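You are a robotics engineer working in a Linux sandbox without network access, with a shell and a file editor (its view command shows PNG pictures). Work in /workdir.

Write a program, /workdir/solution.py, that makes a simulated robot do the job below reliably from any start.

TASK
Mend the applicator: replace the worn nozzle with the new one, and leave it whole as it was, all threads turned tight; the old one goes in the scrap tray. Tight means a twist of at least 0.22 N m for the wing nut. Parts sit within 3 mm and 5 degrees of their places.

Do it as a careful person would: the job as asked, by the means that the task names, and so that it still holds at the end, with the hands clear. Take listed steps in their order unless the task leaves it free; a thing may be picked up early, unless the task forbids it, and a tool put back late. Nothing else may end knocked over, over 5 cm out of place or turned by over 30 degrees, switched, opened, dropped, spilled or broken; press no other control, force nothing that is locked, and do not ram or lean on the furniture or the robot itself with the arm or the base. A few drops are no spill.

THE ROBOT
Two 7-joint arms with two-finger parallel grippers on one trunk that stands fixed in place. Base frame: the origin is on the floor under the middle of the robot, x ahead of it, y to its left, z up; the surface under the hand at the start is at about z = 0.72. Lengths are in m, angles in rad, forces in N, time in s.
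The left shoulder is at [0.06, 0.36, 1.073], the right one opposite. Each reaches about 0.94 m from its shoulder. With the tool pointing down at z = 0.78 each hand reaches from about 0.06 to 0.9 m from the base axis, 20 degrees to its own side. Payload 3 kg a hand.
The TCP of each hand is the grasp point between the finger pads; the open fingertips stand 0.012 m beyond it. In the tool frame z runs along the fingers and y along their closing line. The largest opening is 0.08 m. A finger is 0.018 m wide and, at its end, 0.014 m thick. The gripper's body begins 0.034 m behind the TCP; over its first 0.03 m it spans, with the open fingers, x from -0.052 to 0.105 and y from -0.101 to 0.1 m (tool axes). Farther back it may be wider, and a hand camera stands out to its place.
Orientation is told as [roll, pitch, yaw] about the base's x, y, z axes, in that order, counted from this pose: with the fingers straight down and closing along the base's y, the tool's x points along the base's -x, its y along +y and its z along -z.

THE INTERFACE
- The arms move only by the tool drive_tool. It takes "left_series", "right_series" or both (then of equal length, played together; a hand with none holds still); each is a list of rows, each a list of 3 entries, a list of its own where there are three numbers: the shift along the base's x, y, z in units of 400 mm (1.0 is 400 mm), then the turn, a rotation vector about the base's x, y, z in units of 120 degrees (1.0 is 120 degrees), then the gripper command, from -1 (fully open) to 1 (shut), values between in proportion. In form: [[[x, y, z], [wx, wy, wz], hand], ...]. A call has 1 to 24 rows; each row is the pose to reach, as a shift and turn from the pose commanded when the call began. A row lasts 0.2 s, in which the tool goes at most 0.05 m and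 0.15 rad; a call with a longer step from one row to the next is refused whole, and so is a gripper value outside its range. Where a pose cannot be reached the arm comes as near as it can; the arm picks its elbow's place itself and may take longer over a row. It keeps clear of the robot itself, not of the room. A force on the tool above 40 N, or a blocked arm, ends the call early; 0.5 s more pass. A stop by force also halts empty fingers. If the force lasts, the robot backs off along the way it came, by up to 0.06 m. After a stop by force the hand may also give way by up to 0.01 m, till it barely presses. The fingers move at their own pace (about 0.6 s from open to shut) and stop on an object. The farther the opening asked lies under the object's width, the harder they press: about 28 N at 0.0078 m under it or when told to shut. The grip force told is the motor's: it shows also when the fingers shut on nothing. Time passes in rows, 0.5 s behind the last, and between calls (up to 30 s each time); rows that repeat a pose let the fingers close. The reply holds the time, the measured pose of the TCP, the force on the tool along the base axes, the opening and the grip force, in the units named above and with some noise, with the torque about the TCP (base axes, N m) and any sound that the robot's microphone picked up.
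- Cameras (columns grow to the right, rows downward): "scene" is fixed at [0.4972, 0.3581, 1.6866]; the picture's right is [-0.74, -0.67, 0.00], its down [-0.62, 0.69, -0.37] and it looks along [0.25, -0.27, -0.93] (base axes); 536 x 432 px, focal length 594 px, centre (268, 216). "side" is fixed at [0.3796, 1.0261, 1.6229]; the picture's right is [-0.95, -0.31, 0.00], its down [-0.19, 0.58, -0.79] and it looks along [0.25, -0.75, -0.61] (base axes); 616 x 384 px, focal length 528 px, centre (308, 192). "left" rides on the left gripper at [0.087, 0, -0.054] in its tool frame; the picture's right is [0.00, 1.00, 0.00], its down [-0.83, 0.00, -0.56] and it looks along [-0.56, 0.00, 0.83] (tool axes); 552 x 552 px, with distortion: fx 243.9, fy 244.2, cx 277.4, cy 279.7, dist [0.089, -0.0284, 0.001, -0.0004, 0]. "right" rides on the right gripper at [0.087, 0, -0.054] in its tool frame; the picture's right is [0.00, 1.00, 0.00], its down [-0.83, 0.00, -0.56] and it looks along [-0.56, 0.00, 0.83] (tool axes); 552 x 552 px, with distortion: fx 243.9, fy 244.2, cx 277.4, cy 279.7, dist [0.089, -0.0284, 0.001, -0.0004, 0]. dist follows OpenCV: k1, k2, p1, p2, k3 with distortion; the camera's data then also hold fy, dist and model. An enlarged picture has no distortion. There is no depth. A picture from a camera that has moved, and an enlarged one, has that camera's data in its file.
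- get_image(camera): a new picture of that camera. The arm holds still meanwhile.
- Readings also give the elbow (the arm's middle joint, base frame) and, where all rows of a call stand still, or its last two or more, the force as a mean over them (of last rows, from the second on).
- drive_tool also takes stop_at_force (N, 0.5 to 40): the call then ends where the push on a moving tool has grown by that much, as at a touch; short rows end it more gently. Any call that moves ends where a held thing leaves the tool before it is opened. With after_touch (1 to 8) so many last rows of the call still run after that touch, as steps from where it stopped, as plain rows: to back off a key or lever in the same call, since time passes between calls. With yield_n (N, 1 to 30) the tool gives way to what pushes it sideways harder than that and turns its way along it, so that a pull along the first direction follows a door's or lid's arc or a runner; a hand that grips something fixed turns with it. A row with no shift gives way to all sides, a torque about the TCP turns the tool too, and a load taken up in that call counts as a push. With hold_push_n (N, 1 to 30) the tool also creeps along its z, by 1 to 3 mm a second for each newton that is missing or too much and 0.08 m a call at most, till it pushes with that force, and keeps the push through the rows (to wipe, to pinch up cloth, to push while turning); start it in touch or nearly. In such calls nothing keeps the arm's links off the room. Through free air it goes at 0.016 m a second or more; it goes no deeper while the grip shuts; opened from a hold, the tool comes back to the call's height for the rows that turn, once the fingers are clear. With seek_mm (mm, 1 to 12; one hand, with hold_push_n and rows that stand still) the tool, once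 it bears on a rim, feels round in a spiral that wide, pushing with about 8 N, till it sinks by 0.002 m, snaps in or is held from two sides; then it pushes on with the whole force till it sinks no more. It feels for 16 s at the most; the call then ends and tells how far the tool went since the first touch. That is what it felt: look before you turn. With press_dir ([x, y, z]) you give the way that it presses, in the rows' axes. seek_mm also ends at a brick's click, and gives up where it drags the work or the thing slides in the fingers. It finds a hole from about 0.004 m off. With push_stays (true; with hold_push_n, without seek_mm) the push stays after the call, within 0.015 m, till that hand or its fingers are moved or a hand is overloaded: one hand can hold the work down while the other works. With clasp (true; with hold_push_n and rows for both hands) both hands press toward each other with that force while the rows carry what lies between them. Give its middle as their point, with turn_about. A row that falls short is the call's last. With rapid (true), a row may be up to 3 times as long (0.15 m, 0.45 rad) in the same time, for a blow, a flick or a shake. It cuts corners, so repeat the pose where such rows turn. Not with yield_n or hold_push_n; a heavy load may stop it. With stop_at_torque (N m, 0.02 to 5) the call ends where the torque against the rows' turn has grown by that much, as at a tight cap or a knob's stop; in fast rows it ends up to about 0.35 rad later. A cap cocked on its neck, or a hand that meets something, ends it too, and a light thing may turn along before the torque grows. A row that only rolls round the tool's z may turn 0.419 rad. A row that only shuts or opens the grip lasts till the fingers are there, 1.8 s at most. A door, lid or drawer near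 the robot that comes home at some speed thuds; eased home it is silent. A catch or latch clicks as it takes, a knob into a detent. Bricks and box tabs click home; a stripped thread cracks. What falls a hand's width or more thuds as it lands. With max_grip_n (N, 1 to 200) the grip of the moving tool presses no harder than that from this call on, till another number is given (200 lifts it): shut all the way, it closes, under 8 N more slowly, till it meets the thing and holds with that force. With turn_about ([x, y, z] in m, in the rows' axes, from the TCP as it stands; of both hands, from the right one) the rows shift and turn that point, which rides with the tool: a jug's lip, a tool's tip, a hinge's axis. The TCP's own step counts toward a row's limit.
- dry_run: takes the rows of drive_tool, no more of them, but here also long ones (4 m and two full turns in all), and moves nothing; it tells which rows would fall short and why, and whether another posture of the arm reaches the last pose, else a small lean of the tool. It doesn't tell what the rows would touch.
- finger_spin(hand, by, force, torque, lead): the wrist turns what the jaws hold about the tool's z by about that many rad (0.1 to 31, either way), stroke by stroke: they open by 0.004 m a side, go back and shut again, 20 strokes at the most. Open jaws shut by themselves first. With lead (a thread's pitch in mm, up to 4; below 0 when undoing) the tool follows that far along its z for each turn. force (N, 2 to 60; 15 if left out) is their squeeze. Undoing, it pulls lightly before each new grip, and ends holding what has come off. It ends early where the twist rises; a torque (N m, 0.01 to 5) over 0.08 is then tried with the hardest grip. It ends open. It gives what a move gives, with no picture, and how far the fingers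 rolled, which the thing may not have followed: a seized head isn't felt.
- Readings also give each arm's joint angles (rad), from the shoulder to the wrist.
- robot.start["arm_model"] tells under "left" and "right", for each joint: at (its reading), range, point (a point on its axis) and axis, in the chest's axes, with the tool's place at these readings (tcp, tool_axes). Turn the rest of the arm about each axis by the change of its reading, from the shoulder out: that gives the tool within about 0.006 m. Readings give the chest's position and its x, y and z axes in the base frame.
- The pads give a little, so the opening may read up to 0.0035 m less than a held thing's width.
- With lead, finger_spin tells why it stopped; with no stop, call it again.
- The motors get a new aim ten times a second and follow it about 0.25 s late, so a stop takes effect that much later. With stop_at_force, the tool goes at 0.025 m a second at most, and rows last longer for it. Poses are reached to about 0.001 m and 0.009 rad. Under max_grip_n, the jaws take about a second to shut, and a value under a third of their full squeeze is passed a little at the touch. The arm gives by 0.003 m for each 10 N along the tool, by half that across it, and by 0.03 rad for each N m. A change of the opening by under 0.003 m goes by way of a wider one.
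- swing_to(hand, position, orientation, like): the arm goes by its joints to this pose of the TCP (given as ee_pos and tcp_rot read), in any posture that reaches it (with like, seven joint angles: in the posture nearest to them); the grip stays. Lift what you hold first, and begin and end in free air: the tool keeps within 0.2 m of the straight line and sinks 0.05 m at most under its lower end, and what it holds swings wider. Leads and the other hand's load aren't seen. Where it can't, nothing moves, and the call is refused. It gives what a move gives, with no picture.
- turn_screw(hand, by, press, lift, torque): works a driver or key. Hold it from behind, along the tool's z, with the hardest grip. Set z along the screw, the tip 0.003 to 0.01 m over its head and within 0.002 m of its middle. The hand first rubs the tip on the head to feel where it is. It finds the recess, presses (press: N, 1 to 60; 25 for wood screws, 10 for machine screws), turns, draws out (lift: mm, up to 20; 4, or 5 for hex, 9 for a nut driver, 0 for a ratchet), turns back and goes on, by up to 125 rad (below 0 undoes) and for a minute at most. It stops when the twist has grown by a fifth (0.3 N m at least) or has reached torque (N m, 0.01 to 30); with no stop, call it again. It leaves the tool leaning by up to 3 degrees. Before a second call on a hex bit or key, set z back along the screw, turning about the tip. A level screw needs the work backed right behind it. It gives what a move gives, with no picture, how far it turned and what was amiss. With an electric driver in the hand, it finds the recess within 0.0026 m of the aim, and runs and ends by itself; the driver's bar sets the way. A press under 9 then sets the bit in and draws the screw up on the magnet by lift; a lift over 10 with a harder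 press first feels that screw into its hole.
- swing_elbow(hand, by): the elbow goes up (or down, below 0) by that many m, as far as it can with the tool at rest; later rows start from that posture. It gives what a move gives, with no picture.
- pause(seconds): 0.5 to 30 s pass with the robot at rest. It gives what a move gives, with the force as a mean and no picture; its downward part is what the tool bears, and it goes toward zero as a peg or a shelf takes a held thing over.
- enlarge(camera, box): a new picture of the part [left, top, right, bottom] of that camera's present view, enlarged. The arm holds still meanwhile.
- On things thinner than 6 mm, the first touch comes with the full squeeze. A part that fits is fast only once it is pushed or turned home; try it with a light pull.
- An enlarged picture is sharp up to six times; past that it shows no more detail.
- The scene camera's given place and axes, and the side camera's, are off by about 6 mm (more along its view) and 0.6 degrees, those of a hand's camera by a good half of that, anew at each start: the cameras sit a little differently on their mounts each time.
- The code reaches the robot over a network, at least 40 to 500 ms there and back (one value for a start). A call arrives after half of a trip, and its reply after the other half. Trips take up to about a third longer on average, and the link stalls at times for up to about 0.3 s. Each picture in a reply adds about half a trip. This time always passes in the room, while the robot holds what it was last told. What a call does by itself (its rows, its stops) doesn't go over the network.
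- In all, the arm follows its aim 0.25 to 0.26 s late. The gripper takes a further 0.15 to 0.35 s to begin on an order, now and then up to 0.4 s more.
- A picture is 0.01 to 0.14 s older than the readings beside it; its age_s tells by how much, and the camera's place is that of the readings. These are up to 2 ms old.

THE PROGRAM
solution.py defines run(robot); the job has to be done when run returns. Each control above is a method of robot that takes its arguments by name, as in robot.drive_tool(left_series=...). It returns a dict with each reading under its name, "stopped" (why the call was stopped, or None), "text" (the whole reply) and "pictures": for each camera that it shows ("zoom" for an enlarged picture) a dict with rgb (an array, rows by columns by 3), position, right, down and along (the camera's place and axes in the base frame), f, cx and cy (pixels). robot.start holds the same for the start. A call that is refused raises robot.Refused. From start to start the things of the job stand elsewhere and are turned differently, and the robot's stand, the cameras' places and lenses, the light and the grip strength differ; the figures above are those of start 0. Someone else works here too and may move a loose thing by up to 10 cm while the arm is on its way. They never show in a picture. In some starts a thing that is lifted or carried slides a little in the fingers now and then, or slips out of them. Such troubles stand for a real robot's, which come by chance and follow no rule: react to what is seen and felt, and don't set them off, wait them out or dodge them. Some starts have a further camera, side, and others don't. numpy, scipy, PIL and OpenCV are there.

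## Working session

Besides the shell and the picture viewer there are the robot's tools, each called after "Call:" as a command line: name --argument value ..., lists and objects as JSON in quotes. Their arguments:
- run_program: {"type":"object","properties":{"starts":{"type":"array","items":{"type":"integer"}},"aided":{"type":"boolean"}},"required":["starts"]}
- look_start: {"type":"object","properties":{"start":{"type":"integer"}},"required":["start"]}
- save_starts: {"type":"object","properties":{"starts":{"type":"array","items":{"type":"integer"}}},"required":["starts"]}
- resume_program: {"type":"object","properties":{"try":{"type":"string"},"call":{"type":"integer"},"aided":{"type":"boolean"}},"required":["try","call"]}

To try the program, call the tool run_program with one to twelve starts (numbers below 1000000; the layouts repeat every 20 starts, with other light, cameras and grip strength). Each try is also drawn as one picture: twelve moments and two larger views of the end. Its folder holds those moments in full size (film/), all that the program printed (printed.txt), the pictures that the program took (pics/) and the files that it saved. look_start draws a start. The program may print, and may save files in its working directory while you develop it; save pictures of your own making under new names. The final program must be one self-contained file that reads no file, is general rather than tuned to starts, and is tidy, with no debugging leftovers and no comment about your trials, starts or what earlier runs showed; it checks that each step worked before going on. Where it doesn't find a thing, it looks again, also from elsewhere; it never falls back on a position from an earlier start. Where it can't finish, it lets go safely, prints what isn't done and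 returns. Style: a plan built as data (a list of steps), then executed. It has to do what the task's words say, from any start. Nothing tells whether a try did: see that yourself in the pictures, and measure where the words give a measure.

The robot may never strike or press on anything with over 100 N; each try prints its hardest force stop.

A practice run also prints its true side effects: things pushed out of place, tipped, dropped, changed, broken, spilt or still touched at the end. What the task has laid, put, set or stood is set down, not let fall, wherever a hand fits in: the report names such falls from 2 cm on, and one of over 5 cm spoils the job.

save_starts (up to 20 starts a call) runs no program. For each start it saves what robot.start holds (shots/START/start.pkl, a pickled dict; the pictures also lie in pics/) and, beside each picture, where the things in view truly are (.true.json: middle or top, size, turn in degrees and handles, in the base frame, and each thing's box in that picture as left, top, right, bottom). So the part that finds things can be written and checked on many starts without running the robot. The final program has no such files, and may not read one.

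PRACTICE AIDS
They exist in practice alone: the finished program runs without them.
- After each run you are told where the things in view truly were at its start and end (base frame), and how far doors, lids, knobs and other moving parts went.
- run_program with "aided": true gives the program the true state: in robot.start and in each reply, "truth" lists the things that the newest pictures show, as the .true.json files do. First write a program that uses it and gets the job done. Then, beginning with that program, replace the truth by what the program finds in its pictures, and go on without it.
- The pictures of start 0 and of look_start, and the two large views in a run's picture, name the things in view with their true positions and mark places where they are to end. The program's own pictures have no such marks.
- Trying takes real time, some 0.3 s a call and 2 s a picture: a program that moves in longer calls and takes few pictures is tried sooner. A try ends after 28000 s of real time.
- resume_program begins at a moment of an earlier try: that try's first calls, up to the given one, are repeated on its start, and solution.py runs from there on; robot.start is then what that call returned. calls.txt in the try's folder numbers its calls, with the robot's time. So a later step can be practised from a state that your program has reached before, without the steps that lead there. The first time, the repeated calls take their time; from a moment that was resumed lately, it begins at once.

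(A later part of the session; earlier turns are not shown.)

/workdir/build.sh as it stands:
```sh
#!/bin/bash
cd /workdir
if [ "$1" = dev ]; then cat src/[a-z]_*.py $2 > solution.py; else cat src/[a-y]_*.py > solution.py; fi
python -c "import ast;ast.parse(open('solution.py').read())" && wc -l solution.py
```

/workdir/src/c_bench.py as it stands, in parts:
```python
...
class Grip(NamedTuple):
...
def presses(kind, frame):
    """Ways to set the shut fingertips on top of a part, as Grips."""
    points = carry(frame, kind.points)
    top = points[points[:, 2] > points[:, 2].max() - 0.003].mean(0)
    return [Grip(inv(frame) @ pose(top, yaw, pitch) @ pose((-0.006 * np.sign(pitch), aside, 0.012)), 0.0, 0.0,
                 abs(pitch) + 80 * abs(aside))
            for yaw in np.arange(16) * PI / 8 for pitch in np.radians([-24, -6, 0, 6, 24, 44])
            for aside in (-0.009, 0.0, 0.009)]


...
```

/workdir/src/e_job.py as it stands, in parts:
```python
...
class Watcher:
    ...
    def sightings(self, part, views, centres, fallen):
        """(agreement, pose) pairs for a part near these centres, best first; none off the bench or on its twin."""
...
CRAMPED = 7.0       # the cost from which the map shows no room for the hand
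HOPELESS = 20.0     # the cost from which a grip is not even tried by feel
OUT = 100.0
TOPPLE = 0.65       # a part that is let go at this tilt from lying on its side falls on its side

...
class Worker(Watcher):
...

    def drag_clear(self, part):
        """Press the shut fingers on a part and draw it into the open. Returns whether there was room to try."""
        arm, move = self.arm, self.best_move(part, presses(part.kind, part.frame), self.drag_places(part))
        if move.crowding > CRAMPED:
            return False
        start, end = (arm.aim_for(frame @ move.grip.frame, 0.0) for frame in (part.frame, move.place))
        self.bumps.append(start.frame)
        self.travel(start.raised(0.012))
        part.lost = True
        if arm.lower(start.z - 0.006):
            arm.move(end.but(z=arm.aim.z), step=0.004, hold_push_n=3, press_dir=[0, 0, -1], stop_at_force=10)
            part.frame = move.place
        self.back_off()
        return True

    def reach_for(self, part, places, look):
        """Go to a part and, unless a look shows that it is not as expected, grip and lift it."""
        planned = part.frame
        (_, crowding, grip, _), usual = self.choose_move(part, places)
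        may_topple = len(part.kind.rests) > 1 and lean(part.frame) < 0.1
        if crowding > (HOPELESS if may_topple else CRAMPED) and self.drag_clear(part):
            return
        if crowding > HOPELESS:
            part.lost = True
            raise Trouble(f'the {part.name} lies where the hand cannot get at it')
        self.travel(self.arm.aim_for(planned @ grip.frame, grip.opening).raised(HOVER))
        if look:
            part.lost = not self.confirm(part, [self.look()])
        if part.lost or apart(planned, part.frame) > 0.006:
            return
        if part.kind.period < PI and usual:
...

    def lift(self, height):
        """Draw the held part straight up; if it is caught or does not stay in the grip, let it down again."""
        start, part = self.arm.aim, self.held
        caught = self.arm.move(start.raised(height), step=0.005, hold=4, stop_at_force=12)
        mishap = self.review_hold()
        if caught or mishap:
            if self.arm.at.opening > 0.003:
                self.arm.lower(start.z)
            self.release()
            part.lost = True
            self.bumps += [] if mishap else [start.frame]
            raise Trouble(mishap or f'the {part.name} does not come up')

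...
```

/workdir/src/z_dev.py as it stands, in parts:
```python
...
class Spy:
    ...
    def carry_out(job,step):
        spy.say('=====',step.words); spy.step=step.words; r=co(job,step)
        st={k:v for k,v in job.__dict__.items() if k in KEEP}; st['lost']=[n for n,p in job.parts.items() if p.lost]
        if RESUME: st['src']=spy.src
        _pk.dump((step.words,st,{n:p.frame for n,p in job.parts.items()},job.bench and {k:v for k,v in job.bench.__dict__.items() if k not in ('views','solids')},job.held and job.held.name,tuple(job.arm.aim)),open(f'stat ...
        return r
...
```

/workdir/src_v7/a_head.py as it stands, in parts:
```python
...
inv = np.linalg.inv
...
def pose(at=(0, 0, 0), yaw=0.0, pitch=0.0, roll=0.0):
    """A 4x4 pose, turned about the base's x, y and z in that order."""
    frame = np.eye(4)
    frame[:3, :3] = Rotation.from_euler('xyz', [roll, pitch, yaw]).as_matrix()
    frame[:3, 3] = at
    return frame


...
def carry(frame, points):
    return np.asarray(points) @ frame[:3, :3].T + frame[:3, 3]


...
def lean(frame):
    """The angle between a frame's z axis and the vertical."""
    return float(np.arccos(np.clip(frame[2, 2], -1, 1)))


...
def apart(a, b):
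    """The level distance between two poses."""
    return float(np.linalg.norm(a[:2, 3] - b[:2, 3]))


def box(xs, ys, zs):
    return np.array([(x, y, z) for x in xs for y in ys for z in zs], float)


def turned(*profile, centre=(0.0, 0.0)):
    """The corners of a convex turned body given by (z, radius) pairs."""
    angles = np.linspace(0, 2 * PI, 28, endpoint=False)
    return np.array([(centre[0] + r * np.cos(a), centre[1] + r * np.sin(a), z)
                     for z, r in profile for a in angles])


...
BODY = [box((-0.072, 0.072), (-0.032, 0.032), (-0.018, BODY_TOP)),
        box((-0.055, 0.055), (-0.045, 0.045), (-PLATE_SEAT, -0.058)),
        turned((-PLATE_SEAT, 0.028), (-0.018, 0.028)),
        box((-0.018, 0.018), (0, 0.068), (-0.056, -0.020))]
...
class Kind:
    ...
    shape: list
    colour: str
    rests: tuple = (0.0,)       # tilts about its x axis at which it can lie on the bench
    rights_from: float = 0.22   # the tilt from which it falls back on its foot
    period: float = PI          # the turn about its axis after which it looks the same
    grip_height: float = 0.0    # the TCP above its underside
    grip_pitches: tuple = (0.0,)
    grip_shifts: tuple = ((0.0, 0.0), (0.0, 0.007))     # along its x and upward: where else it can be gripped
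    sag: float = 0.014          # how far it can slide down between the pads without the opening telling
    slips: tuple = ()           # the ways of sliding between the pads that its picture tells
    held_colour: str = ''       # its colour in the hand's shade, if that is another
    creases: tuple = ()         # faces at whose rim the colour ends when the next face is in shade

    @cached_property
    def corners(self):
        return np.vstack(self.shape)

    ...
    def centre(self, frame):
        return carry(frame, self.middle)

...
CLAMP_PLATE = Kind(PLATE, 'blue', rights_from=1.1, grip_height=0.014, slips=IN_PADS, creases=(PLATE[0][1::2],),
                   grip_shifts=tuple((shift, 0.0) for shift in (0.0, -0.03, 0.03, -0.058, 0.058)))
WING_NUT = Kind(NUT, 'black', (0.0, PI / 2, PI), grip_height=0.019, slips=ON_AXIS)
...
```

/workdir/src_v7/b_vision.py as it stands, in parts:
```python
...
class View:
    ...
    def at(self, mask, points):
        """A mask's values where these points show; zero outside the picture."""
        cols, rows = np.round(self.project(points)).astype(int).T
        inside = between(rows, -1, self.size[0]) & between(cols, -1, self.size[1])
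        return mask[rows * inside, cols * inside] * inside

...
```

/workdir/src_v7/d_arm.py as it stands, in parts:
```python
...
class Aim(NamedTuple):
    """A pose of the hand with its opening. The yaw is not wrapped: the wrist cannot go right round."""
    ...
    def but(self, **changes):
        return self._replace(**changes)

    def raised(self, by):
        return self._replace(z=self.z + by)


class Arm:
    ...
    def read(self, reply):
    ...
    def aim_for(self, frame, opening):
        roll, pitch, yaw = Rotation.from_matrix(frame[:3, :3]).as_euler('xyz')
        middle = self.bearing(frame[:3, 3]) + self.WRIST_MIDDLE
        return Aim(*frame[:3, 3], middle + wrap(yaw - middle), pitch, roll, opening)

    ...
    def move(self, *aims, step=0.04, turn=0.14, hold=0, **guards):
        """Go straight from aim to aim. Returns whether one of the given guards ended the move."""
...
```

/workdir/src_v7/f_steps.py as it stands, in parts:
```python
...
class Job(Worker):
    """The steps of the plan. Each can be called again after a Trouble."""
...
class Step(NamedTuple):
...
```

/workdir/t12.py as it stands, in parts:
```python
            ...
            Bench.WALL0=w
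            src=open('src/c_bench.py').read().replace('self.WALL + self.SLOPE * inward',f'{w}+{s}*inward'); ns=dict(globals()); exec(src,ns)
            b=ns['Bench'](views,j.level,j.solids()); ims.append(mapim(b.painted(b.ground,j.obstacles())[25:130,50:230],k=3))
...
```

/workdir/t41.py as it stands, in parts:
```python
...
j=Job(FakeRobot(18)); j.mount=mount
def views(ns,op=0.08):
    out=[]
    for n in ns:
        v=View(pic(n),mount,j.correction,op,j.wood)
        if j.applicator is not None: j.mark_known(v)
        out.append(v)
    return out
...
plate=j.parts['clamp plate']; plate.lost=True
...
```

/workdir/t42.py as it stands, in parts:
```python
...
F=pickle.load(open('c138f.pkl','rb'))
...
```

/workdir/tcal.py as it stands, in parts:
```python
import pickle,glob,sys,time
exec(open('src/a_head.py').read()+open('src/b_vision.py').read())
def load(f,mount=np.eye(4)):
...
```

```bash
cd /workdir && rm -rf src_v8 && cp -r src src_v8 && cat ed.py && cat > e50.py <<'E'
def sub(f,a,b):
    s=open(f).read(); assert s.count(a)==1,(f,a,s.count(a)); open(f,'w').write(s.replace(a,b))
A,C,E_='src/a_head.py','src/c_bench.py','src/e_job.py'
sub(A,"""    sag: float = 0.014 ""","""    press_points: tuple = ()    # on a broad part: where a fingertip can press to drag it
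    sag: float = 0.014 """)
sub(A,"""                   grip_shifts=tuple((shift, 0.0) for shift in (0.0, -0.03, 0.03, -0.058, 0.058)))""",
"""                   grip_shifts=tuple((shift, 0.0) for shift in (0.0, -0.03, 0.03, -0.058, 0.058)),
                   press_points=tuple(box((-0.06, -0.035, 0.035, 0.06), (-0.014, 0.014), (0.012,))))""")
sub(C,"""    top = points[points[:, 2] > points[:, 2].max() - 0.003].mean(0)
    return [Grip(inv(frame) @ pose(top, yaw, pitch) @ pose((-0.006 * np.sign(pitch), aside, 0.012)), 0.0, 0.0,
                 abs(pitch) + 80 * abs(aside))
""","""    highest = points[points[:, 2] > points[:, 2].max() - 0.003].mean(0)
    return [Grip(inv(frame) @ pose(top, yaw, pitch) @ pose((-0.006 * np.sign(pitch), aside, 0.012)), 0.0, 0.0,
                 abs(pitch) + 80 * abs(aside))
            for top in [carry(frame, point) for point in kind.press_points] or [highest]
""")
sub(E_,"""        if crowding > (HOPELESS if may_topple else CRAMPED) and self.drag_clear(part):
            return
""","""        cramped = crowding > (HOPELESS if may_topple else CRAMPED)
        if (cramped or self.better_dragged(part, grip)) and self.drag_clear(part):
            return
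""")
sub(E_,"""    def drag_clear(self, part):""","""    def better_dragged(self, part, grip):
        \"\"\"Whether a broad part on the bench would squirt out of this grip, and was not just dragged in vain.\"\"\"
        visits = sum(apart(part.frame, old) < 0.01 for old in part.awkward)
        return (bool(part.kind.press_points) and grip.extra > ASKEW and visits % 2 == 1
                and part.kind.centre(part.frame)[2] < self.level + 0.025)

    def drag_clear(self, part):""")
sub(E_,"""OUT = 100.0
""","""ASKEW = 2.5         # the extra cost from which a grip is far from square
OUT = 100.0
""")
sub(E_,"""hold_push_n=3, press_dir=[0, 0, -1], stop_at_force=10)""","""press_dir=[0, 0, -1], stop_at_force=10,
                     hold_push_n=6 if part.kind.press_points else 3)""")
sub(E_,"""    def lift(self, height):
        \"\"\"Draw the held part straight up; if it is caught or does not stay in the grip, let it down again.\"\"\"
        start, part = self.arm.aim, self.held
        caught = self.arm.move(start.raised(height), step=0.005, hold=4, stop_at_force=12)
""","""    def way_out(self, part):
        \"\"\"The shortest level shift that takes a part out from under the applicator's flange.\"\"\"
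        points = carry(inv(self.applicator) @ part.frame, part.kind.points)
        low, flange = points[points[:, 2] < -0.03, :2], BODY[0].max(0)[:2] + 0.004
        for way in turned(*[(0, length) for length in np.arange(0, 0.1, 0.01)]):
            if not (np.abs(low + way[:2]) < flange).all(1).any():
                return carry(self.applicator, way)[:2] - self.applicator[:2, 3]
        return np.zeros(2)

    def lift(self, height):
        \"\"\"Draw the held part up; if it is caught or does not stay in the grip, let it down again.\"\"\"
        start, part, way = self.arm.aim, self.held, self.way_out(self.held)
        clear = start.but(x=start.x + way[0], y=start.y + way[1])
        detour = [start.raised(0.015), clear.raised(0.015)] if way.any() else []
        caught = self.arm.move(*detour, clear.raised(height), step=0.005, hold=4, stop_at_force=12)
""")
E
python3 e50.py && cat >> t42.py <<'E'
for f in F: plate.frame=f; print(j.way_out(plate))
for n in ('worn nozzle','new nozzle','left nut'): print(n,j.way_out(j.parts[n]))
plate.frame=j.applicator; print(j.way_out(plate))
plate.frame=F[0]; j.parts['left nut'].frame=pose((0.615,0.205,0.72))
KEEP=('correction','applicator','seats','undone','thread','on_stud','mount','grip','bumps','wood','width','firm')
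j.on_stud=set(); st={k:v for k,v in j.__dict__.items() if k in KEEP}
pickle.dump(('unscrew the right nut and put it aside',st,{n:p.frame for n,p in j.parts.items()},{k:v for k,v in j.bench.__dict__.items() if k not in('views','solids')},None,tuple(Aim(0,0,0,1.2))),open('runs/049_start138/state170.pkl','wb'))
nut=j.parts['left nut']; print([(round(s,2),WING_NUT.centre(f),lean(f)) for s,f in j.sightings(nut,views((202,204,206,208)),[np.array((0.62,0.2,0.733))],True)[:2]])
E
time python3 t42.py
```

```text
A,B,C,D,E_,F,Z=['src/'+x for x in ('a_head.py','b_vision.py','c_bench.py','d_arm.py','e_job.py','f_steps.py','z_dev.py')]
def sub(f,a,b):
    s=open(f).read(); assert s.count(a)==1,(f,s.count(a),a); open(f,'w').write(s.replace(a,b))
def span(f,a,z,b):
    s=open(f).read(); assert s.count(a)==1,(f,s.count(a),a); i=s.index(a); j=s.index(z,i+len(a)); open(f,'w').write(s[:i]+b+s[j:])
survey 2.0626800060272217 [0.73435706 0.19930009 0.788     ] -90.00300817886152 [('clamp plate', array([0.734, 0.199, 0.788])), ('worn nozzle', array([0.734, 0.199, 0.773])), ('new nozzle', array([ 0.593, -0.059,  0.72 ])), ('left nut', array([0.734, 0.255, 0.8  ])), ('right nut', array([0.734, 0.143, 0.8  ])), ('scrap tray', array([ 0.745, -0.111,  0.72 ]))]
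usual cost 25.1 crowd 23.1 w 0.052 op 0.069 in part [ 0.  0. 14.] hand [0.689 0.145 0.745] [-70.0, 7.0, -4.0] -> [-0.058 -0.076 -0.011]
chosen False cost 26.7 crowd 2.7 w 0.071 op 0.080 in part [-54.   5.  13.] hand [0.703 0.093 0.738] [73.0, -12.0, 0.0] -> [-0.098 -0.066 -0.011]
drag cost 4.4 crowd 0.2 w 0.000 op 0.000 in part [-67.  10.  26.] hand [0.704 0.078 0.749] [22.0, -6.0, -0.0] -> [-0.027 -0.013  0.   ]
1.992534875869751
usual cost 29.0 crowd 26.9 w 0.052 op 0.069 in part [ 0.  0. 14.] hand [0.68  0.15  0.741] [-62.0, -0.0, 17.0] -> [-0.054 -0.082 -0.008]
chosen False cost 23.0 crowd 1.5 w 0.067 op 0.080 in part [-55.   3.  15.] hand [0.704 0.1   0.741] [-107.0, 35.0, 0.0] -> [-0.117 -0.072  0.006]
drag cost 4.3 crowd 0.1 w 0.000 op 0.000 in part [58.  6. 23.] hand [0.645 0.196 0.748] [0.0, -6.0, 0.0] -> [ 0.012 -0.054  0.   ]
1.9906909465789795
usual cost 34.1 crowd 22.9 w 0.052 op 0.069 in part [ 0.  0. 14.] hand [0.687 0.159 0.74 ] [-67.0, -2.0, 4.0] -> [0.046 0.041 0.062]
chosen False cost 29.3 crowd 6.1 w 0.062 op 0.080 in part [-58.   1.  14.] hand [0.71  0.105 0.741] [-90.0, 35.0, -0.0] -> [-0.098 -0.099 -0.006]
drag cost 5.0 crowd 0.4 w 0.000 op 0.000 in part [59. 13. 25.] hand [0.652 0.208 0.749] [0.0, -24.0, -0.0] -> [ 0.012 -0.054  0.   ]
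1.8533287048339844
[-0.02924749  0.00667716]
[-3.00000000e-02  1.57507877e-06]
[-0.02702975 -0.01301509]
worn nozzle [0. 0.]
new nozzle [0. 0.]
left nut [0. 0.]
[0. 0.]
[(np.float64(0.76), array([0.63517198, 0.20517676, 0.73740207]), 2.0934671688446493), (np.float64(0.76), array([0.63474685, 0.20678884, 0.73275   ]), 0.0)]
real	0m11.658s
user	0m12.613s
sys	0m0.360s
```

```bash
cd /workdir && sed -i "s/pose((0.615,0.205,0.72))/pose((0.635,0.206,0.72),0.3)/" t42.py && python3 t42.py | head -4 && cat > exp/r138.py <<'E'
RESUME='049_start138/state170'
MAXCALLS=330
def EXPERIMENT(job):
    job.arm.aim=job.arm.at.but(opening=0.08)
    job.arm.aim=job.arm.aim.but(yaw=job.arm.aim_for(job.arm.at.frame,0).yaw); job.arm.at=job.arm.at.but(yaw=job.arm.aim.yaw)
    job.refine_map=lambda p: False
    try: print(carry_out(job,Step('put the clamp plate aside',Job.put_aside,('clamp plate',))))
    except Budget: print('BUDGET')
E
./build.sh dev exp/r138.py
```

```text
survey 1.960007667541504 [0.73435706 0.19930009 0.788     ] -90.00300817886152 [('clamp plate', array([0.734, 0.199, 0.788])), ('worn nozzle', array([0.734, 0.199, 0.773])), ('new nozzle', array([ 0.593, -0.059,  0.72 ])), ('left nut', array([0.734, 0.255, 0.8  ])), ('right nut', array([0.734, 0.143, 0.8  ])), ('scrap tray', array([ 0.745, -0.111,  0.72 ]))]
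usual cost 25.1 crowd 23.1 w 0.052 op 0.069 in part [ 0.  0. 14.] hand [0.689 0.145 0.745] [-70.0, 7.0, -4.0] -> [-0.058 -0.076 -0.011]
chosen False cost 26.7 crowd 2.7 w 0.071 op 0.080 in part [-54.   5.  13.] hand [0.703 0.093 0.738] [73.0, -12.0, 0.0] -> [-0.098 -0.066 -0.011]
drag cost 4.4 crowd 0.2 w 0.000 op 0.000 in part [-67.  10.  26.] hand [0.704 0.078 0.749] [22.0, -6.0, -0.0] -> [-0.027 -0.013  0.   ]
2028 solution.py
```

Call:
resume_program --try "049_start138" --call 170 --aided true

```text
start 138: the program ran to its end; ended at 566 s after 60 calls; force stops 0; side effects: none; picture: runs/051_start138/film.png
truly, at the start (base frame, m): new nozzle middle [0.594, -0.059, 0.75], turned -165.0 degrees; clamp plate middle [0.735, 0.2, 0.794], turned -90.0 degrees; wing nut middle [0.735, 0.256, 0.813], turned -90.0 degrees; wing nut middle [0.735, 0.144, 0.813], turned -90.0 degrees; worn nozzle middle [0.735, 0.2, 0.803], turned -90.0 degrees; scrap top [0.745, -0.109, 0.724], turned -80.0 degrees; green plug middle [0.621, 0.345, 0.727], turned 1.0 degrees; blue plug middle [0.657, 0.405, 0.727], turned 1.0 degrees; red plug middle [0.693, 0.345, 0.727], turned 1.0 degrees; white plug middle [0.729, 0.405, 0.727], turned 1.0 degrees; scrap tray middle [0.745, -0.109, 0.735], turned -80.0 degrees
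truly, at the end (base frame, m): new nozzle middle [0.594, -0.059, 0.75], turned -165.0 degrees; clamp plate middle [0.611, 0.071, 0.726], turned -90.0 degrees; wing nut middle [0.604, 0.214, 0.733], turned -18.0 degrees; wing nut middle [0.72, 0.03, 0.733], turned 24.0 degrees; worn nozzle middle [0.734, 0.2, 0.803], turned -90.0 degrees; scrap top [0.745, -0.109, 0.724], turned -80.0 degrees; scrap tray middle [0.745, -0.109, 0.735], turned -80.0 degrees; green plug middle [0.621, 0.345, 0.727], turned 1.0 degrees; red plug middle [0.693, 0.345, 0.727], turned 1.0 degrees; blue plug middle [0.657, 0.405, 0.727], turned 1.0 degrees; white plug middle [0.729, 0.405, 0.727], turned 1.0 degrees; applicator leaflet middle [1.009, 0.039, 0.853], turned -103.0 degrees
True
```

```bash
cd /workdir; d=$(ls -d runs/05*_start138 | tail -1); cat $d/printed.txt; grep -v "picture\|check_hold" $d/log.txt | cut -c1-250 | grep -v "  drive [0-9]*  \[.*0.0799\|  drive [0-9]*  \[.* w 0.08 " | head -90
```

```text
True
[170 0s] ===== put the clamp plate aside
[170 0s] best_move clamp plate 0.2s cost 26.6/2.7 w 0.071 [0.703 0.093 0.738] [73.0, -12.0, 0.0] -> [0.585 0.026 0.733] [54.0, -9.0, -7.0] tilt 0
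[170 0s] best_move clamp plate 0.9s cost 4.4/0.2 w 0.000 [0.704 0.078 0.749] [23.0, -6.0, -0.0] -> [0.677 0.065 0.749] [22.0, -6.0, -0.0] tilt 8
[171 432s]   drive 12  [0.7031, 0.0769, 0.7667] [-0.002, -0.108, 0.391] F [-0.4, 0.2, 0.5] T -0.04 w 0.0 [[0.6, 0.9, -0.1, 1.6, 0.1, 0.6, 0.8]]
[172 433s]   drive 2 {'stop_at_force': 5} [0.7032, 0.0791, 0.7604] [-0.001, -0.108, 0.393] F [-0.2, 0.0, -0.5] T -0.04 w 0.0 [[0.5, 0.9, -0.1, 1.6, 0.1, 0.6, 0.8]]
[173 436s]   drive 9 {'stop_at_force': 4} [0.7037, 0.0776, 0.7475] [-0.001, -0.108, 0.393] F [-0.4, -0.1, 0.7] T 0.0 w 0.0 [[0.5, 0.9, -0.1, 1.6, 0.1, 0.6, 0.8], "stopped in row 9 (left hand): the force on the tool changed by as much as was asked; th
[174 438s] MOVED clamp plate [0.689 0.145 0.737] -> [0.689 0.14  0.735] -78.0 172
[174 438s]   drive 8 {'press_dir': [0, 0, -1], 'stop_at_force': 10, 'hold_push_n': 6} [0.6921, 0.0717, 0.7473] [-0.003, -0.114, 0.393] F [-1.1, -0.6, 0.5] T 0.02 w 0.0 [[0.6, 0.9, -0.1, 1.6, 0.1, 0.6, 0.8], "stopped in row 6 (left hand): the force on
[175 440s]   drive 4  [0.6908, 0.0753, 0.8012] [-0.003, -0.114, 0.393] F [0.5, 0.1, -0.1] T 0.0 w 0.0 [[0.6, 0.8, -0.2, 1.7, 0.0, 0.6, 0.8]]
[175 440s] drag_clear True clamp plate at [0.6613 0.1326 0.7366] yaw 110.9 lean 7.8 | err [-27.7  -7.4   0.6] true yaw -78.0 tilt 172   
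[176 441s]   drive 3  [0.6914, 0.0727, 0.9117] [-0.003, -0.113, 0.394] F [0.9, -0.4, 0.3] T -0.02 w 0.0 [[0.6, 0.6, -0.2, 1.7, 0.0, 0.8, 0.8]]
[177 444s]   drive 11  [0.6485, 0.0978, 0.909] [-0.006, -0.002, 1.187] F [0.2, 0.4, 0.4] T -0.02 w 0.0797 [[0.7, 0.5, -0.3, 1.8, 0.2, 0.8, 1.5]]
[179 449s]   drive 16  [0.6265, 0.1414, 0.9105] [-0.002, -0.003, -0.258] F [0.1, 1.2, 0.4] T 0.01 w 0.0797 [[0.4, 0.4, -0.0, 2.0, 0.0, 0.8, 0.1]]
[181 454s]   drive 16  [0.6667, 0.1685, 0.91] [0.002, -0.003, -1.712] F [-0.1, -0.2, -0.4] T -0.02 w 0.0797 [[0.1, 0.5, 0.2, 1.9, -0.1, 0.8, -1.3]]
[183 459s]   drive 16  [0.6983, 0.1313, 0.9105] [-0.002, -0.005, 3.12] F [0.4, 0.0, 1.2] T -0.03 w 0.0797 [[0.0, 0.6, 0.4, 1.7, -0.3, 0.9, -2.7]]
[184 459s] sightings clamp plate 0.7s [(0.88, [0.688, 0.14, 0.736], 7), (0.83, [0.687, 0.141, 0.735], 0), (0.8, [0.69, 0.14, 0.726], 0), (0.3, [0.67, 0.135, 0.697], 0), (0.28, [0.663, 0.13, 0.726], 0)]
[185 462s]   drive 6  [0.6913, 0.1399, 0.8657] [0.0, -0.002, -3.138] F [-0.4, 0.1, -0.1] T 0.02 w 0.0797 [[0.0, 0.7, 0.4, 1.7, -0.3, 0.8, -2.6]]
[187 467s]   drive 16  [0.689, 0.1433, 0.8433] [-0.003, 0.002, -1.689] F [0.9, 0.7, -0.1] T 0.01 w 0.0797 [[0.3, 0.6, 0.1, 1.7, -0.1, 0.8, -1.3]]
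[189 472s]   drive 16  [0.6854, 0.14, 0.8637] [0.002, -0.003, -0.237] F [0.1, 0.4, -0.2] T 0.01 w 0.0797 [[0.5, 0.6, -0.2, 1.8, 0.1, 0.8, 0.0]]
[191 477s]   drive 16  [0.6873, 0.1376, 0.845] [0.004, 0.002, 1.213] F [0.3, -0.2, -0.7] T -0.01 w 0.0797 [[0.7, 0.7, -0.4, 1.7, 0.4, 0.8, 1.3]]
[192 477s] sightings clamp plate 0.7s [(0.89, [0.688, 0.14, 0.736], 7), (0.83, [0.688, 0.14, 0.736], 0), (0.82, [0.691, 0.14, 0.726], 0), (0.35, [0.692, 0.133, 0.726], 0), (0.34, [0.734, 0.147, 0.735], 0)]
[192 477s] examine True clamp plate at [0.688  0.1401 0.7357] yaw 102.5 lean 7.4 | err [-1.   0.1 -0.3] true yaw -78.0 tilt 172   
[192 477s] search  clamp plate at [0.688  0.1401 0.7357] yaw 102.5 lean 7.4 | err [-1.   0.1 -0.3] true yaw -78.0 tilt 172   
[192 477s] best_move clamp plate 0.1s cost 11.5/1.5 w 0.053 [0.701 0.083 0.737] [-81.0, 24.0, 0.0] -> [0.59  0.042 0.735] [-94.0, 17.0, 0.0] tilt 0
[193 483s]   drive 14  [0.6938, 0.1102, 0.8407] [-0.005, 0.206, -0.105] F [0.5, 0.4, -0.2] T 0.01 w 0.0753 [[0.5, 0.8, -0.1, 1.4, 0.2, 1.1, 0.2]]
[194 488s]   drive 14  [0.7008, 0.0838, 0.7925] [0.002, 0.417, -1.416] F [-0.4, -0.3, -0.2] T -0.03 w 0.0711 [[0.5, 1.0, -0.1, 1.3, -0.3, 1.2, -0.8]]
[195 489s]   drive 1  [0.7004, 0.0828, 0.7928] [0.003, 0.417, -1.416] F [-0.1, -0.1, 0.3] T 0.03 w 0.0711 [[0.5, 1.0, -0.1, 1.3, -0.3, 1.2, -0.8]]
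[196 492s]   drive 12 {'stop_at_force': 5} [0.7021, 0.0842, 0.7362] [0.003, 0.417, -1.416] F [0.3, -0.5, -0.4] T -0.03 w 0.0711 [[0.5, 1.1, -0.1, 1.2, -0.3, 1.1, -0.8]]
[197 494s]   drive 1  [0.7011, 0.0844, 0.7356] [0.002, 0.417, -1.407] F [-3.4, 0.7, 1.1] T 0.34 w 0.0524 [[0.5, 1.1, -0.1, 1.2, -0.3, 1.1, -0.8]]
[198 498s]   drive 17 {'stop_at_force': 12} [0.6812, 0.0788, 0.7657] [0.002, 0.414, -1.417] F [-0.4, 0.4, -2.7] T -0.03 w 0.0519 [[0.6, 1.0, -0.1, 1.3, -0.3, 1.1, -0.7]]
[198 498s] best_move clamp plate 0.0s cost 9.7/0.0 w 0.052 [0.681 0.079 0.766] [-81.0, 24.0, 0.0] -> [0.59  0.042 0.734] [-94.0, 17.0, 0.0] tilt 0
[199 501s]   drive 5  [0.6806, 0.0777, 0.828] [0.004, 0.421, -1.417] F [-0.6, 0.5, -2.2] T -0.03 w 0.0519 [[0.6, 0.9, -0.1, 1.4, -0.3, 1.2, -0.8]]
[200 503s]   drive 9  [0.5902, 0.0409, 0.7876] [-0.002, 0.293, -1.641] F [0.5, -1.0, -1.4] T -0.01 w 0.0519 [[0.6, 0.7, 0.0, 1.8, -0.4, 0.8, -0.8]]
[201 505s]   drive 3  [0.5911, 0.0406, 0.7666] [0.0, 0.29, -1.641] F [-0.3, -0.6, -1.8] T -0.01 w 0.0519 [[0.6, 0.7, 0.0, 1.8, -0.4, 0.8, -0.8]]
[201 505s] check_grip  clamp plate at [0.5912 0.0987 0.7592] yaw 89.8 lean 0.1 | err [-3.8  2.7 10.2] true yaw -94.0 tilt 170  inhand [-51.7  -3.9 -29.5] 
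[202 506s]   drive 1  [0.5903, 0.0421, 0.7582] [-0.001, 0.29, -1.641] F [0.0, 0.2, -2.0] T 0.0 w 0.0519 [[0.6, 0.8, 0.0, 1.8, -0.4, 0.8, -0.8]]
[203 510s]   drive 20 {'stop_at_force': 4} [0.5892, 0.0406, 0.7347] [0.0, 0.297, -1.64] F [-0.4, -0.8, 0.3] T 0.06 w 0.0519 [[0.6, 0.8, -0.0, 1.7, -0.4, 0.8, -0.8], "stopped in row 15 (left hand): the force on the tool changed by as much as was asked
[204 511s]   drive 1  [0.5893, 0.0417, 0.7345] [-0.002, 0.29, -1.64] F [-0.3, -0.4, 0.4] T 0.02 w 0.0691 [[0.6, 0.8, 0.0, 1.8, -0.4, 0.8, -0.8]]
[204 511s] release  clamp plate at [0.5893 0.0987 0.7277] yaw 89.9 lean 0.5 | err [-3.7  0.7  1.7] true yaw -94.0 tilt 180   
[205 513s]   drive 4  [0.5905, 0.0408, 0.7904] [-0.001, 0.288, -1.64] F [0.4, 0.2, 0.5] T 0.02 w 0.0691 [[0.6, 0.7, 0.0, 1.8, -0.4, 0.8, -0.8]]
[206 518s]   drive 19  [0.5868, 0.0997, 0.782] [0.0, -0.001, 3.027] F [0.2, -0.1, 0.8] T 0.01 w 0.0777 [[-0.0, 0.7, 0.5, 2.0, -0.5, 0.6, -2.4]]
[208 523s]   drive 16  [0.5887, 0.0966, 0.7823] [-0.004, -0.002, -1.81] F [0.1, 0.6, 0.5] T -0.02 w 0.0777 [[0.3, 0.6, 0.2, 2.0, -0.2, 0.5, -1.2]]
[210 528s]   drive 16  [0.591, 0.0982, 0.782] [0.002, -0.004, -0.358] F [1.1, -1.1, 0.4] T 0.05 w 0.0777 [[0.6, 0.6, -0.1, 2.0, 0.1, 0.5, 0.0]]
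[212 533s]   drive 16  [0.5904, 0.1013, 0.7819] [-0.002, -0.002, 1.094] F [-0.3, -0.4, -0.2] T -0.06 w 0.0777 [[0.8, 0.6, -0.4, 2.0, 0.4, 0.5, 1.3]]
[213 533s] sightings clamp plate 0.6s [(0.95, [0.592, 0.098, 0.726], 0), (0.93, [0.592, 0.098, 0.726], 0), (0.92, [0.592, 0.098, 0.726], 0), (0.27, [0.549, 0.102, 0.708], 17), (0.24, [0.546, 0.102, 0.726], 0)]
[213 533s] examine True clamp plate at [0.5925 0.0976 0.726 ] yaw 86.1 lean 0.0 | err [-0.5 -0.4  0. ] true yaw -94.0 tilt 180   
[213 533s] best_move clamp plate 0.0s cost 3.0/1.0 w 0.052 [0.592 0.098 0.734] [-94.0, 0.0, 0.0] -> [0.63  0.07  0.734] [-90.0, 0.0, 0.0] tilt 0
[214 538s]   drive 13  [0.5905, 0.0993, 0.7869] [-0.002, -0.005, -0.272] F [-0.8, -0.3, 0.2] T -0.01 w 0.0747 [[0.6, 0.6, -0.1, 2.0, 0.1, 0.5, 0.1]]
[215 542s]   drive 13  [0.5927, 0.0972, 0.7896] [0.002, 0.0, -1.635] F [-0.7, 0.1, 0.0] T -0.01 w 0.0697 [[0.3, 0.6, 0.2, 2.0, -0.2, 0.5, -1.1]]
[216 542s] confirm True clamp plate at [0.5923 0.0977 0.726 ] yaw 86.0 lean 0.0 | err [-0.7 -0.3  0. ] true yaw -94.0 tilt 180 agree 0.96  
[217 543s]   drive 1  [0.5926, 0.0971, 0.7897] [0.002, 0.0, -1.644] F [-0.2, 0.5, -0.9] T 0.01 w 0.0697 [[0.3, 0.6, 0.2, 2.0, -0.2, 0.5, -1.1]]
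[218 547s]   drive 12 {'stop_at_force': 5} [0.5914, 0.0974, 0.7335] [0.002, 0.0, -1.644] F [0.3, 0.9, 0.2] T -0.01 w 0.0697 [[0.3, 0.7, 0.1, 2.0, -0.2, 0.4, -1.0]]
[219 549s]   drive 1  [0.5916, 0.0975, 0.7339] [-0.002, 0.0, -1.644] F [-0.4, -0.8, 3.2] T 0.02 w 0.0518 [[0.3, 0.7, 0.1, 2.0, -0.2, 0.4, -1.0]]
[221 553s]   drive 11 {'stop_at_force': 12} [0.5912, 0.0987, 0.7622] [0.002, 0.0, -1.644] F [0.4, -0.2, -1.7] T 0.01 w 0.0518 [[0.3, 0.7, 0.1, 2.0, -0.2, 0.5, -1.1]]
[221 553s] take  clamp plate at [0.5912 0.0987 0.7543] yaw 85.8 lean 0.1 | err [ 0.2 -0.3  0.3] true yaw -94.0 tilt 180  inhand [ -0.   -0.  -13.9] 
[221 553s] best_move clamp plate 0.0s cost 1.0/0.0 w 0.052 [0.591 0.099 0.762] [-94.0, 0.0, 0.0] -> [0.61  0.07  0.734] [-90.0, 0.0, 0.0] tilt 0
[222 554s]   drive 2  [0.591, 0.0987, 0.7644] [0.002, 0.0, -1.644] F [0.1, 0.8, -2.0] T -0.04 w 0.0518 [[0.3, 0.7, 0.1, 2.0, -0.2, 0.5, -1.1]]
[223 556s]   drive 4  [0.61, 0.0691, 0.7646] [-0.002, 0.0, -1.573] F [0.0, 0.1, -1.8] T 0.01 w 0.0518 [[0.4, 0.7, 0.1, 1.9, -0.2, 0.5, -1.0]]
[224 557s]   drive 2  [0.611, 0.0704, 0.7597] [-0.002, 0.0, -1.573] F [-0.4, -0.5, -1.8] T 0.04 w 0.0518 [[0.4, 0.7, 0.1, 1.9, -0.2, 0.5, -1.0]]
[225 557s] check_grip  clamp plate at [0.61   0.0706 0.7522] yaw 89.9 lean 0.5 | err [-1.  -0.4  0.2] true yaw -90.0 tilt 180  inhand [ -0.   -0.  -12.8] 
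[226 559s]   drive 1  [0.6096, 0.0695, 0.7516] [-0.002, 0.0, -1.573] F [0.5, 0.5, -2.4] T -0.03 w 0.0518 [[0.4, 0.7, 0.1, 1.9, -0.2, 0.5, -1.0]]
[227 562s]   drive 17 {'stop_at_force': 4} [0.6111, 0.0699, 0.7339] [-0.002, 0.0, -1.573] F [-1.0, 0.2, -0.8] T 0.07 w 0.0518 [[0.4, 0.8, 0.1, 1.9, -0.2, 0.5, -1.0], "stopped in row 11 (left hand): the force on the tool changed by as much as was aske
[228 564s]   drive 1  [0.6112, 0.0706, 0.734] [-0.002, 0.0, -1.573] F [-0.5, -0.1, 0.5] T 0.01 w 0.0686 [[0.4, 0.8, 0.1, 1.9, -0.2, 0.5, -1.0]]
[228 564s] release  clamp plate at [0.6111 0.07   0.7271] yaw 89.9 lean 0.4 | err [ 0.1 -1.   1.1] true yaw -90.0 tilt 180   
[229 566s]   drive 4  [0.6108, 0.0695, 0.7892] [-0.002, 0.0, -1.573] F [0.1, -0.2, -0.7] T 0.04 w 0.0686 [[0.4, 0.7, 0.1, 1.9, -0.1, 0.6, -1.0]]
[230 566s] confirm True clamp plate at [0.6101 0.0696 0.726 ] yaw 90.0 lean 0.0 | err [-0.9 -1.4  0. ] true yaw -90.0 tilt 180 agree 0.98  
```

```bash
cd /workdir && ./build.sh && awk 'length>120' solution.py; python3 -m pyflakes solution.py 2>/dev/null; diff fallback_v6.py solution.py; cp solution.py fallback_v8.py; rm -rf src_v9; cp -r src src_v9
```

```text
1888 solution.py
148a149
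>     press_points: tuple = ()    # on a broad part: where a fingertip can press to drag it
218c219,220
<                    grip_shifts=tuple((shift, 0.0) for shift in (0.0, -0.03, 0.03, -0.058, 0.058)))
---
>                    grip_shifts=tuple((shift, 0.0) for shift in (0.0, -0.03, 0.03, -0.058, 0.058)),
>                    press_points=tuple(box((-0.06, -0.035, 0.035, 0.06), (-0.014, 0.014), (0.012,))))
641c643
<     top = points[points[:, 2] > points[:, 2].max() - 0.003].mean(0)
---
>     highest = points[points[:, 2] > points[:, 2].max() - 0.003].mean(0)
643a646
>             for top in [carry(frame, point) for point in kind.press_points] or [highest]
1129a1133
> ASKEW = 2.5         # the extra cost from which a grip is far from square
1297a1302,1307
>     def better_dragged(self, part, grip):
>         """Whether a broad part on the bench would squirt out of this grip, and was not just dragged in vain."""
>         visits = sum(apart(part.frame, old) < 0.01 for old in part.awkward)
>         return (bool(part.kind.press_points) and grip.extra > ASKEW and visits % 2 == 1
>                 and part.kind.centre(part.frame)[2] < self.level + 0.025)
> 
1308c1318,1319
<             arm.move(end.but(z=arm.aim.z), step=0.004, hold_push_n=3, press_dir=[0, 0, -1], stop_at_force=10)
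---
>             arm.move(end.but(z=arm.aim.z), step=0.004, press_dir=[0, 0, -1], stop_at_force=10,
>                      hold_push_n=6 if part.kind.press_points else 3)
1318c1329,1330
<         if crowding > (HOPELESS if may_topple else CRAMPED) and self.drag_clear(part):
---
>         cramped = crowding > (HOPELESS if may_topple else CRAMPED)
>         if (cramped or self.better_dragged(part, grip)) and self.drag_clear(part):
1348a1361,1369
>     def way_out(self, part):
>         """The shortest level shift that takes a part out from under the applicator's flange."""
>         points = carry(inv(self.applicator) @ part.frame, part.kind.points)
>         low, flange = points[points[:, 2] < -0.03, :2], BODY[0].max(0)[:2] + 0.004
>         for way in turned(*[(0, length) for length in np.arange(0, 0.1, 0.01)]):
>             if not (np.abs(low + way[:2]) < flange).all(1).any():
>                 return carry(self.applicator, way)[:2] - self.applicator[:2, 3]
>         return np.zeros(2)
> 
1350,1352c1371,1375
<         """Draw the held part straight up; if it is caught or does not stay in the grip, let it down again."""
<         start, part = self.arm.aim, self.held
<         caught = self.arm.move(start.raised(height), step=0.005, hold=4, stop_at_force=12)
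---
>         """Draw the held part up; if it is caught or does not stay in the grip, let it down again."""
>         start, part, way = self.arm.aim, self.held, self.way_out(self.held)
>         clear = start.but(x=start.x + way[0], y=start.y + way[1])
>         detour = [start.raised(0.015), clear.raised(0.015)] if way.any() else []
>         caught = self.arm.move(*detour, clear.raised(height), step=0.005, hold=4, stop_at_force=12)
```

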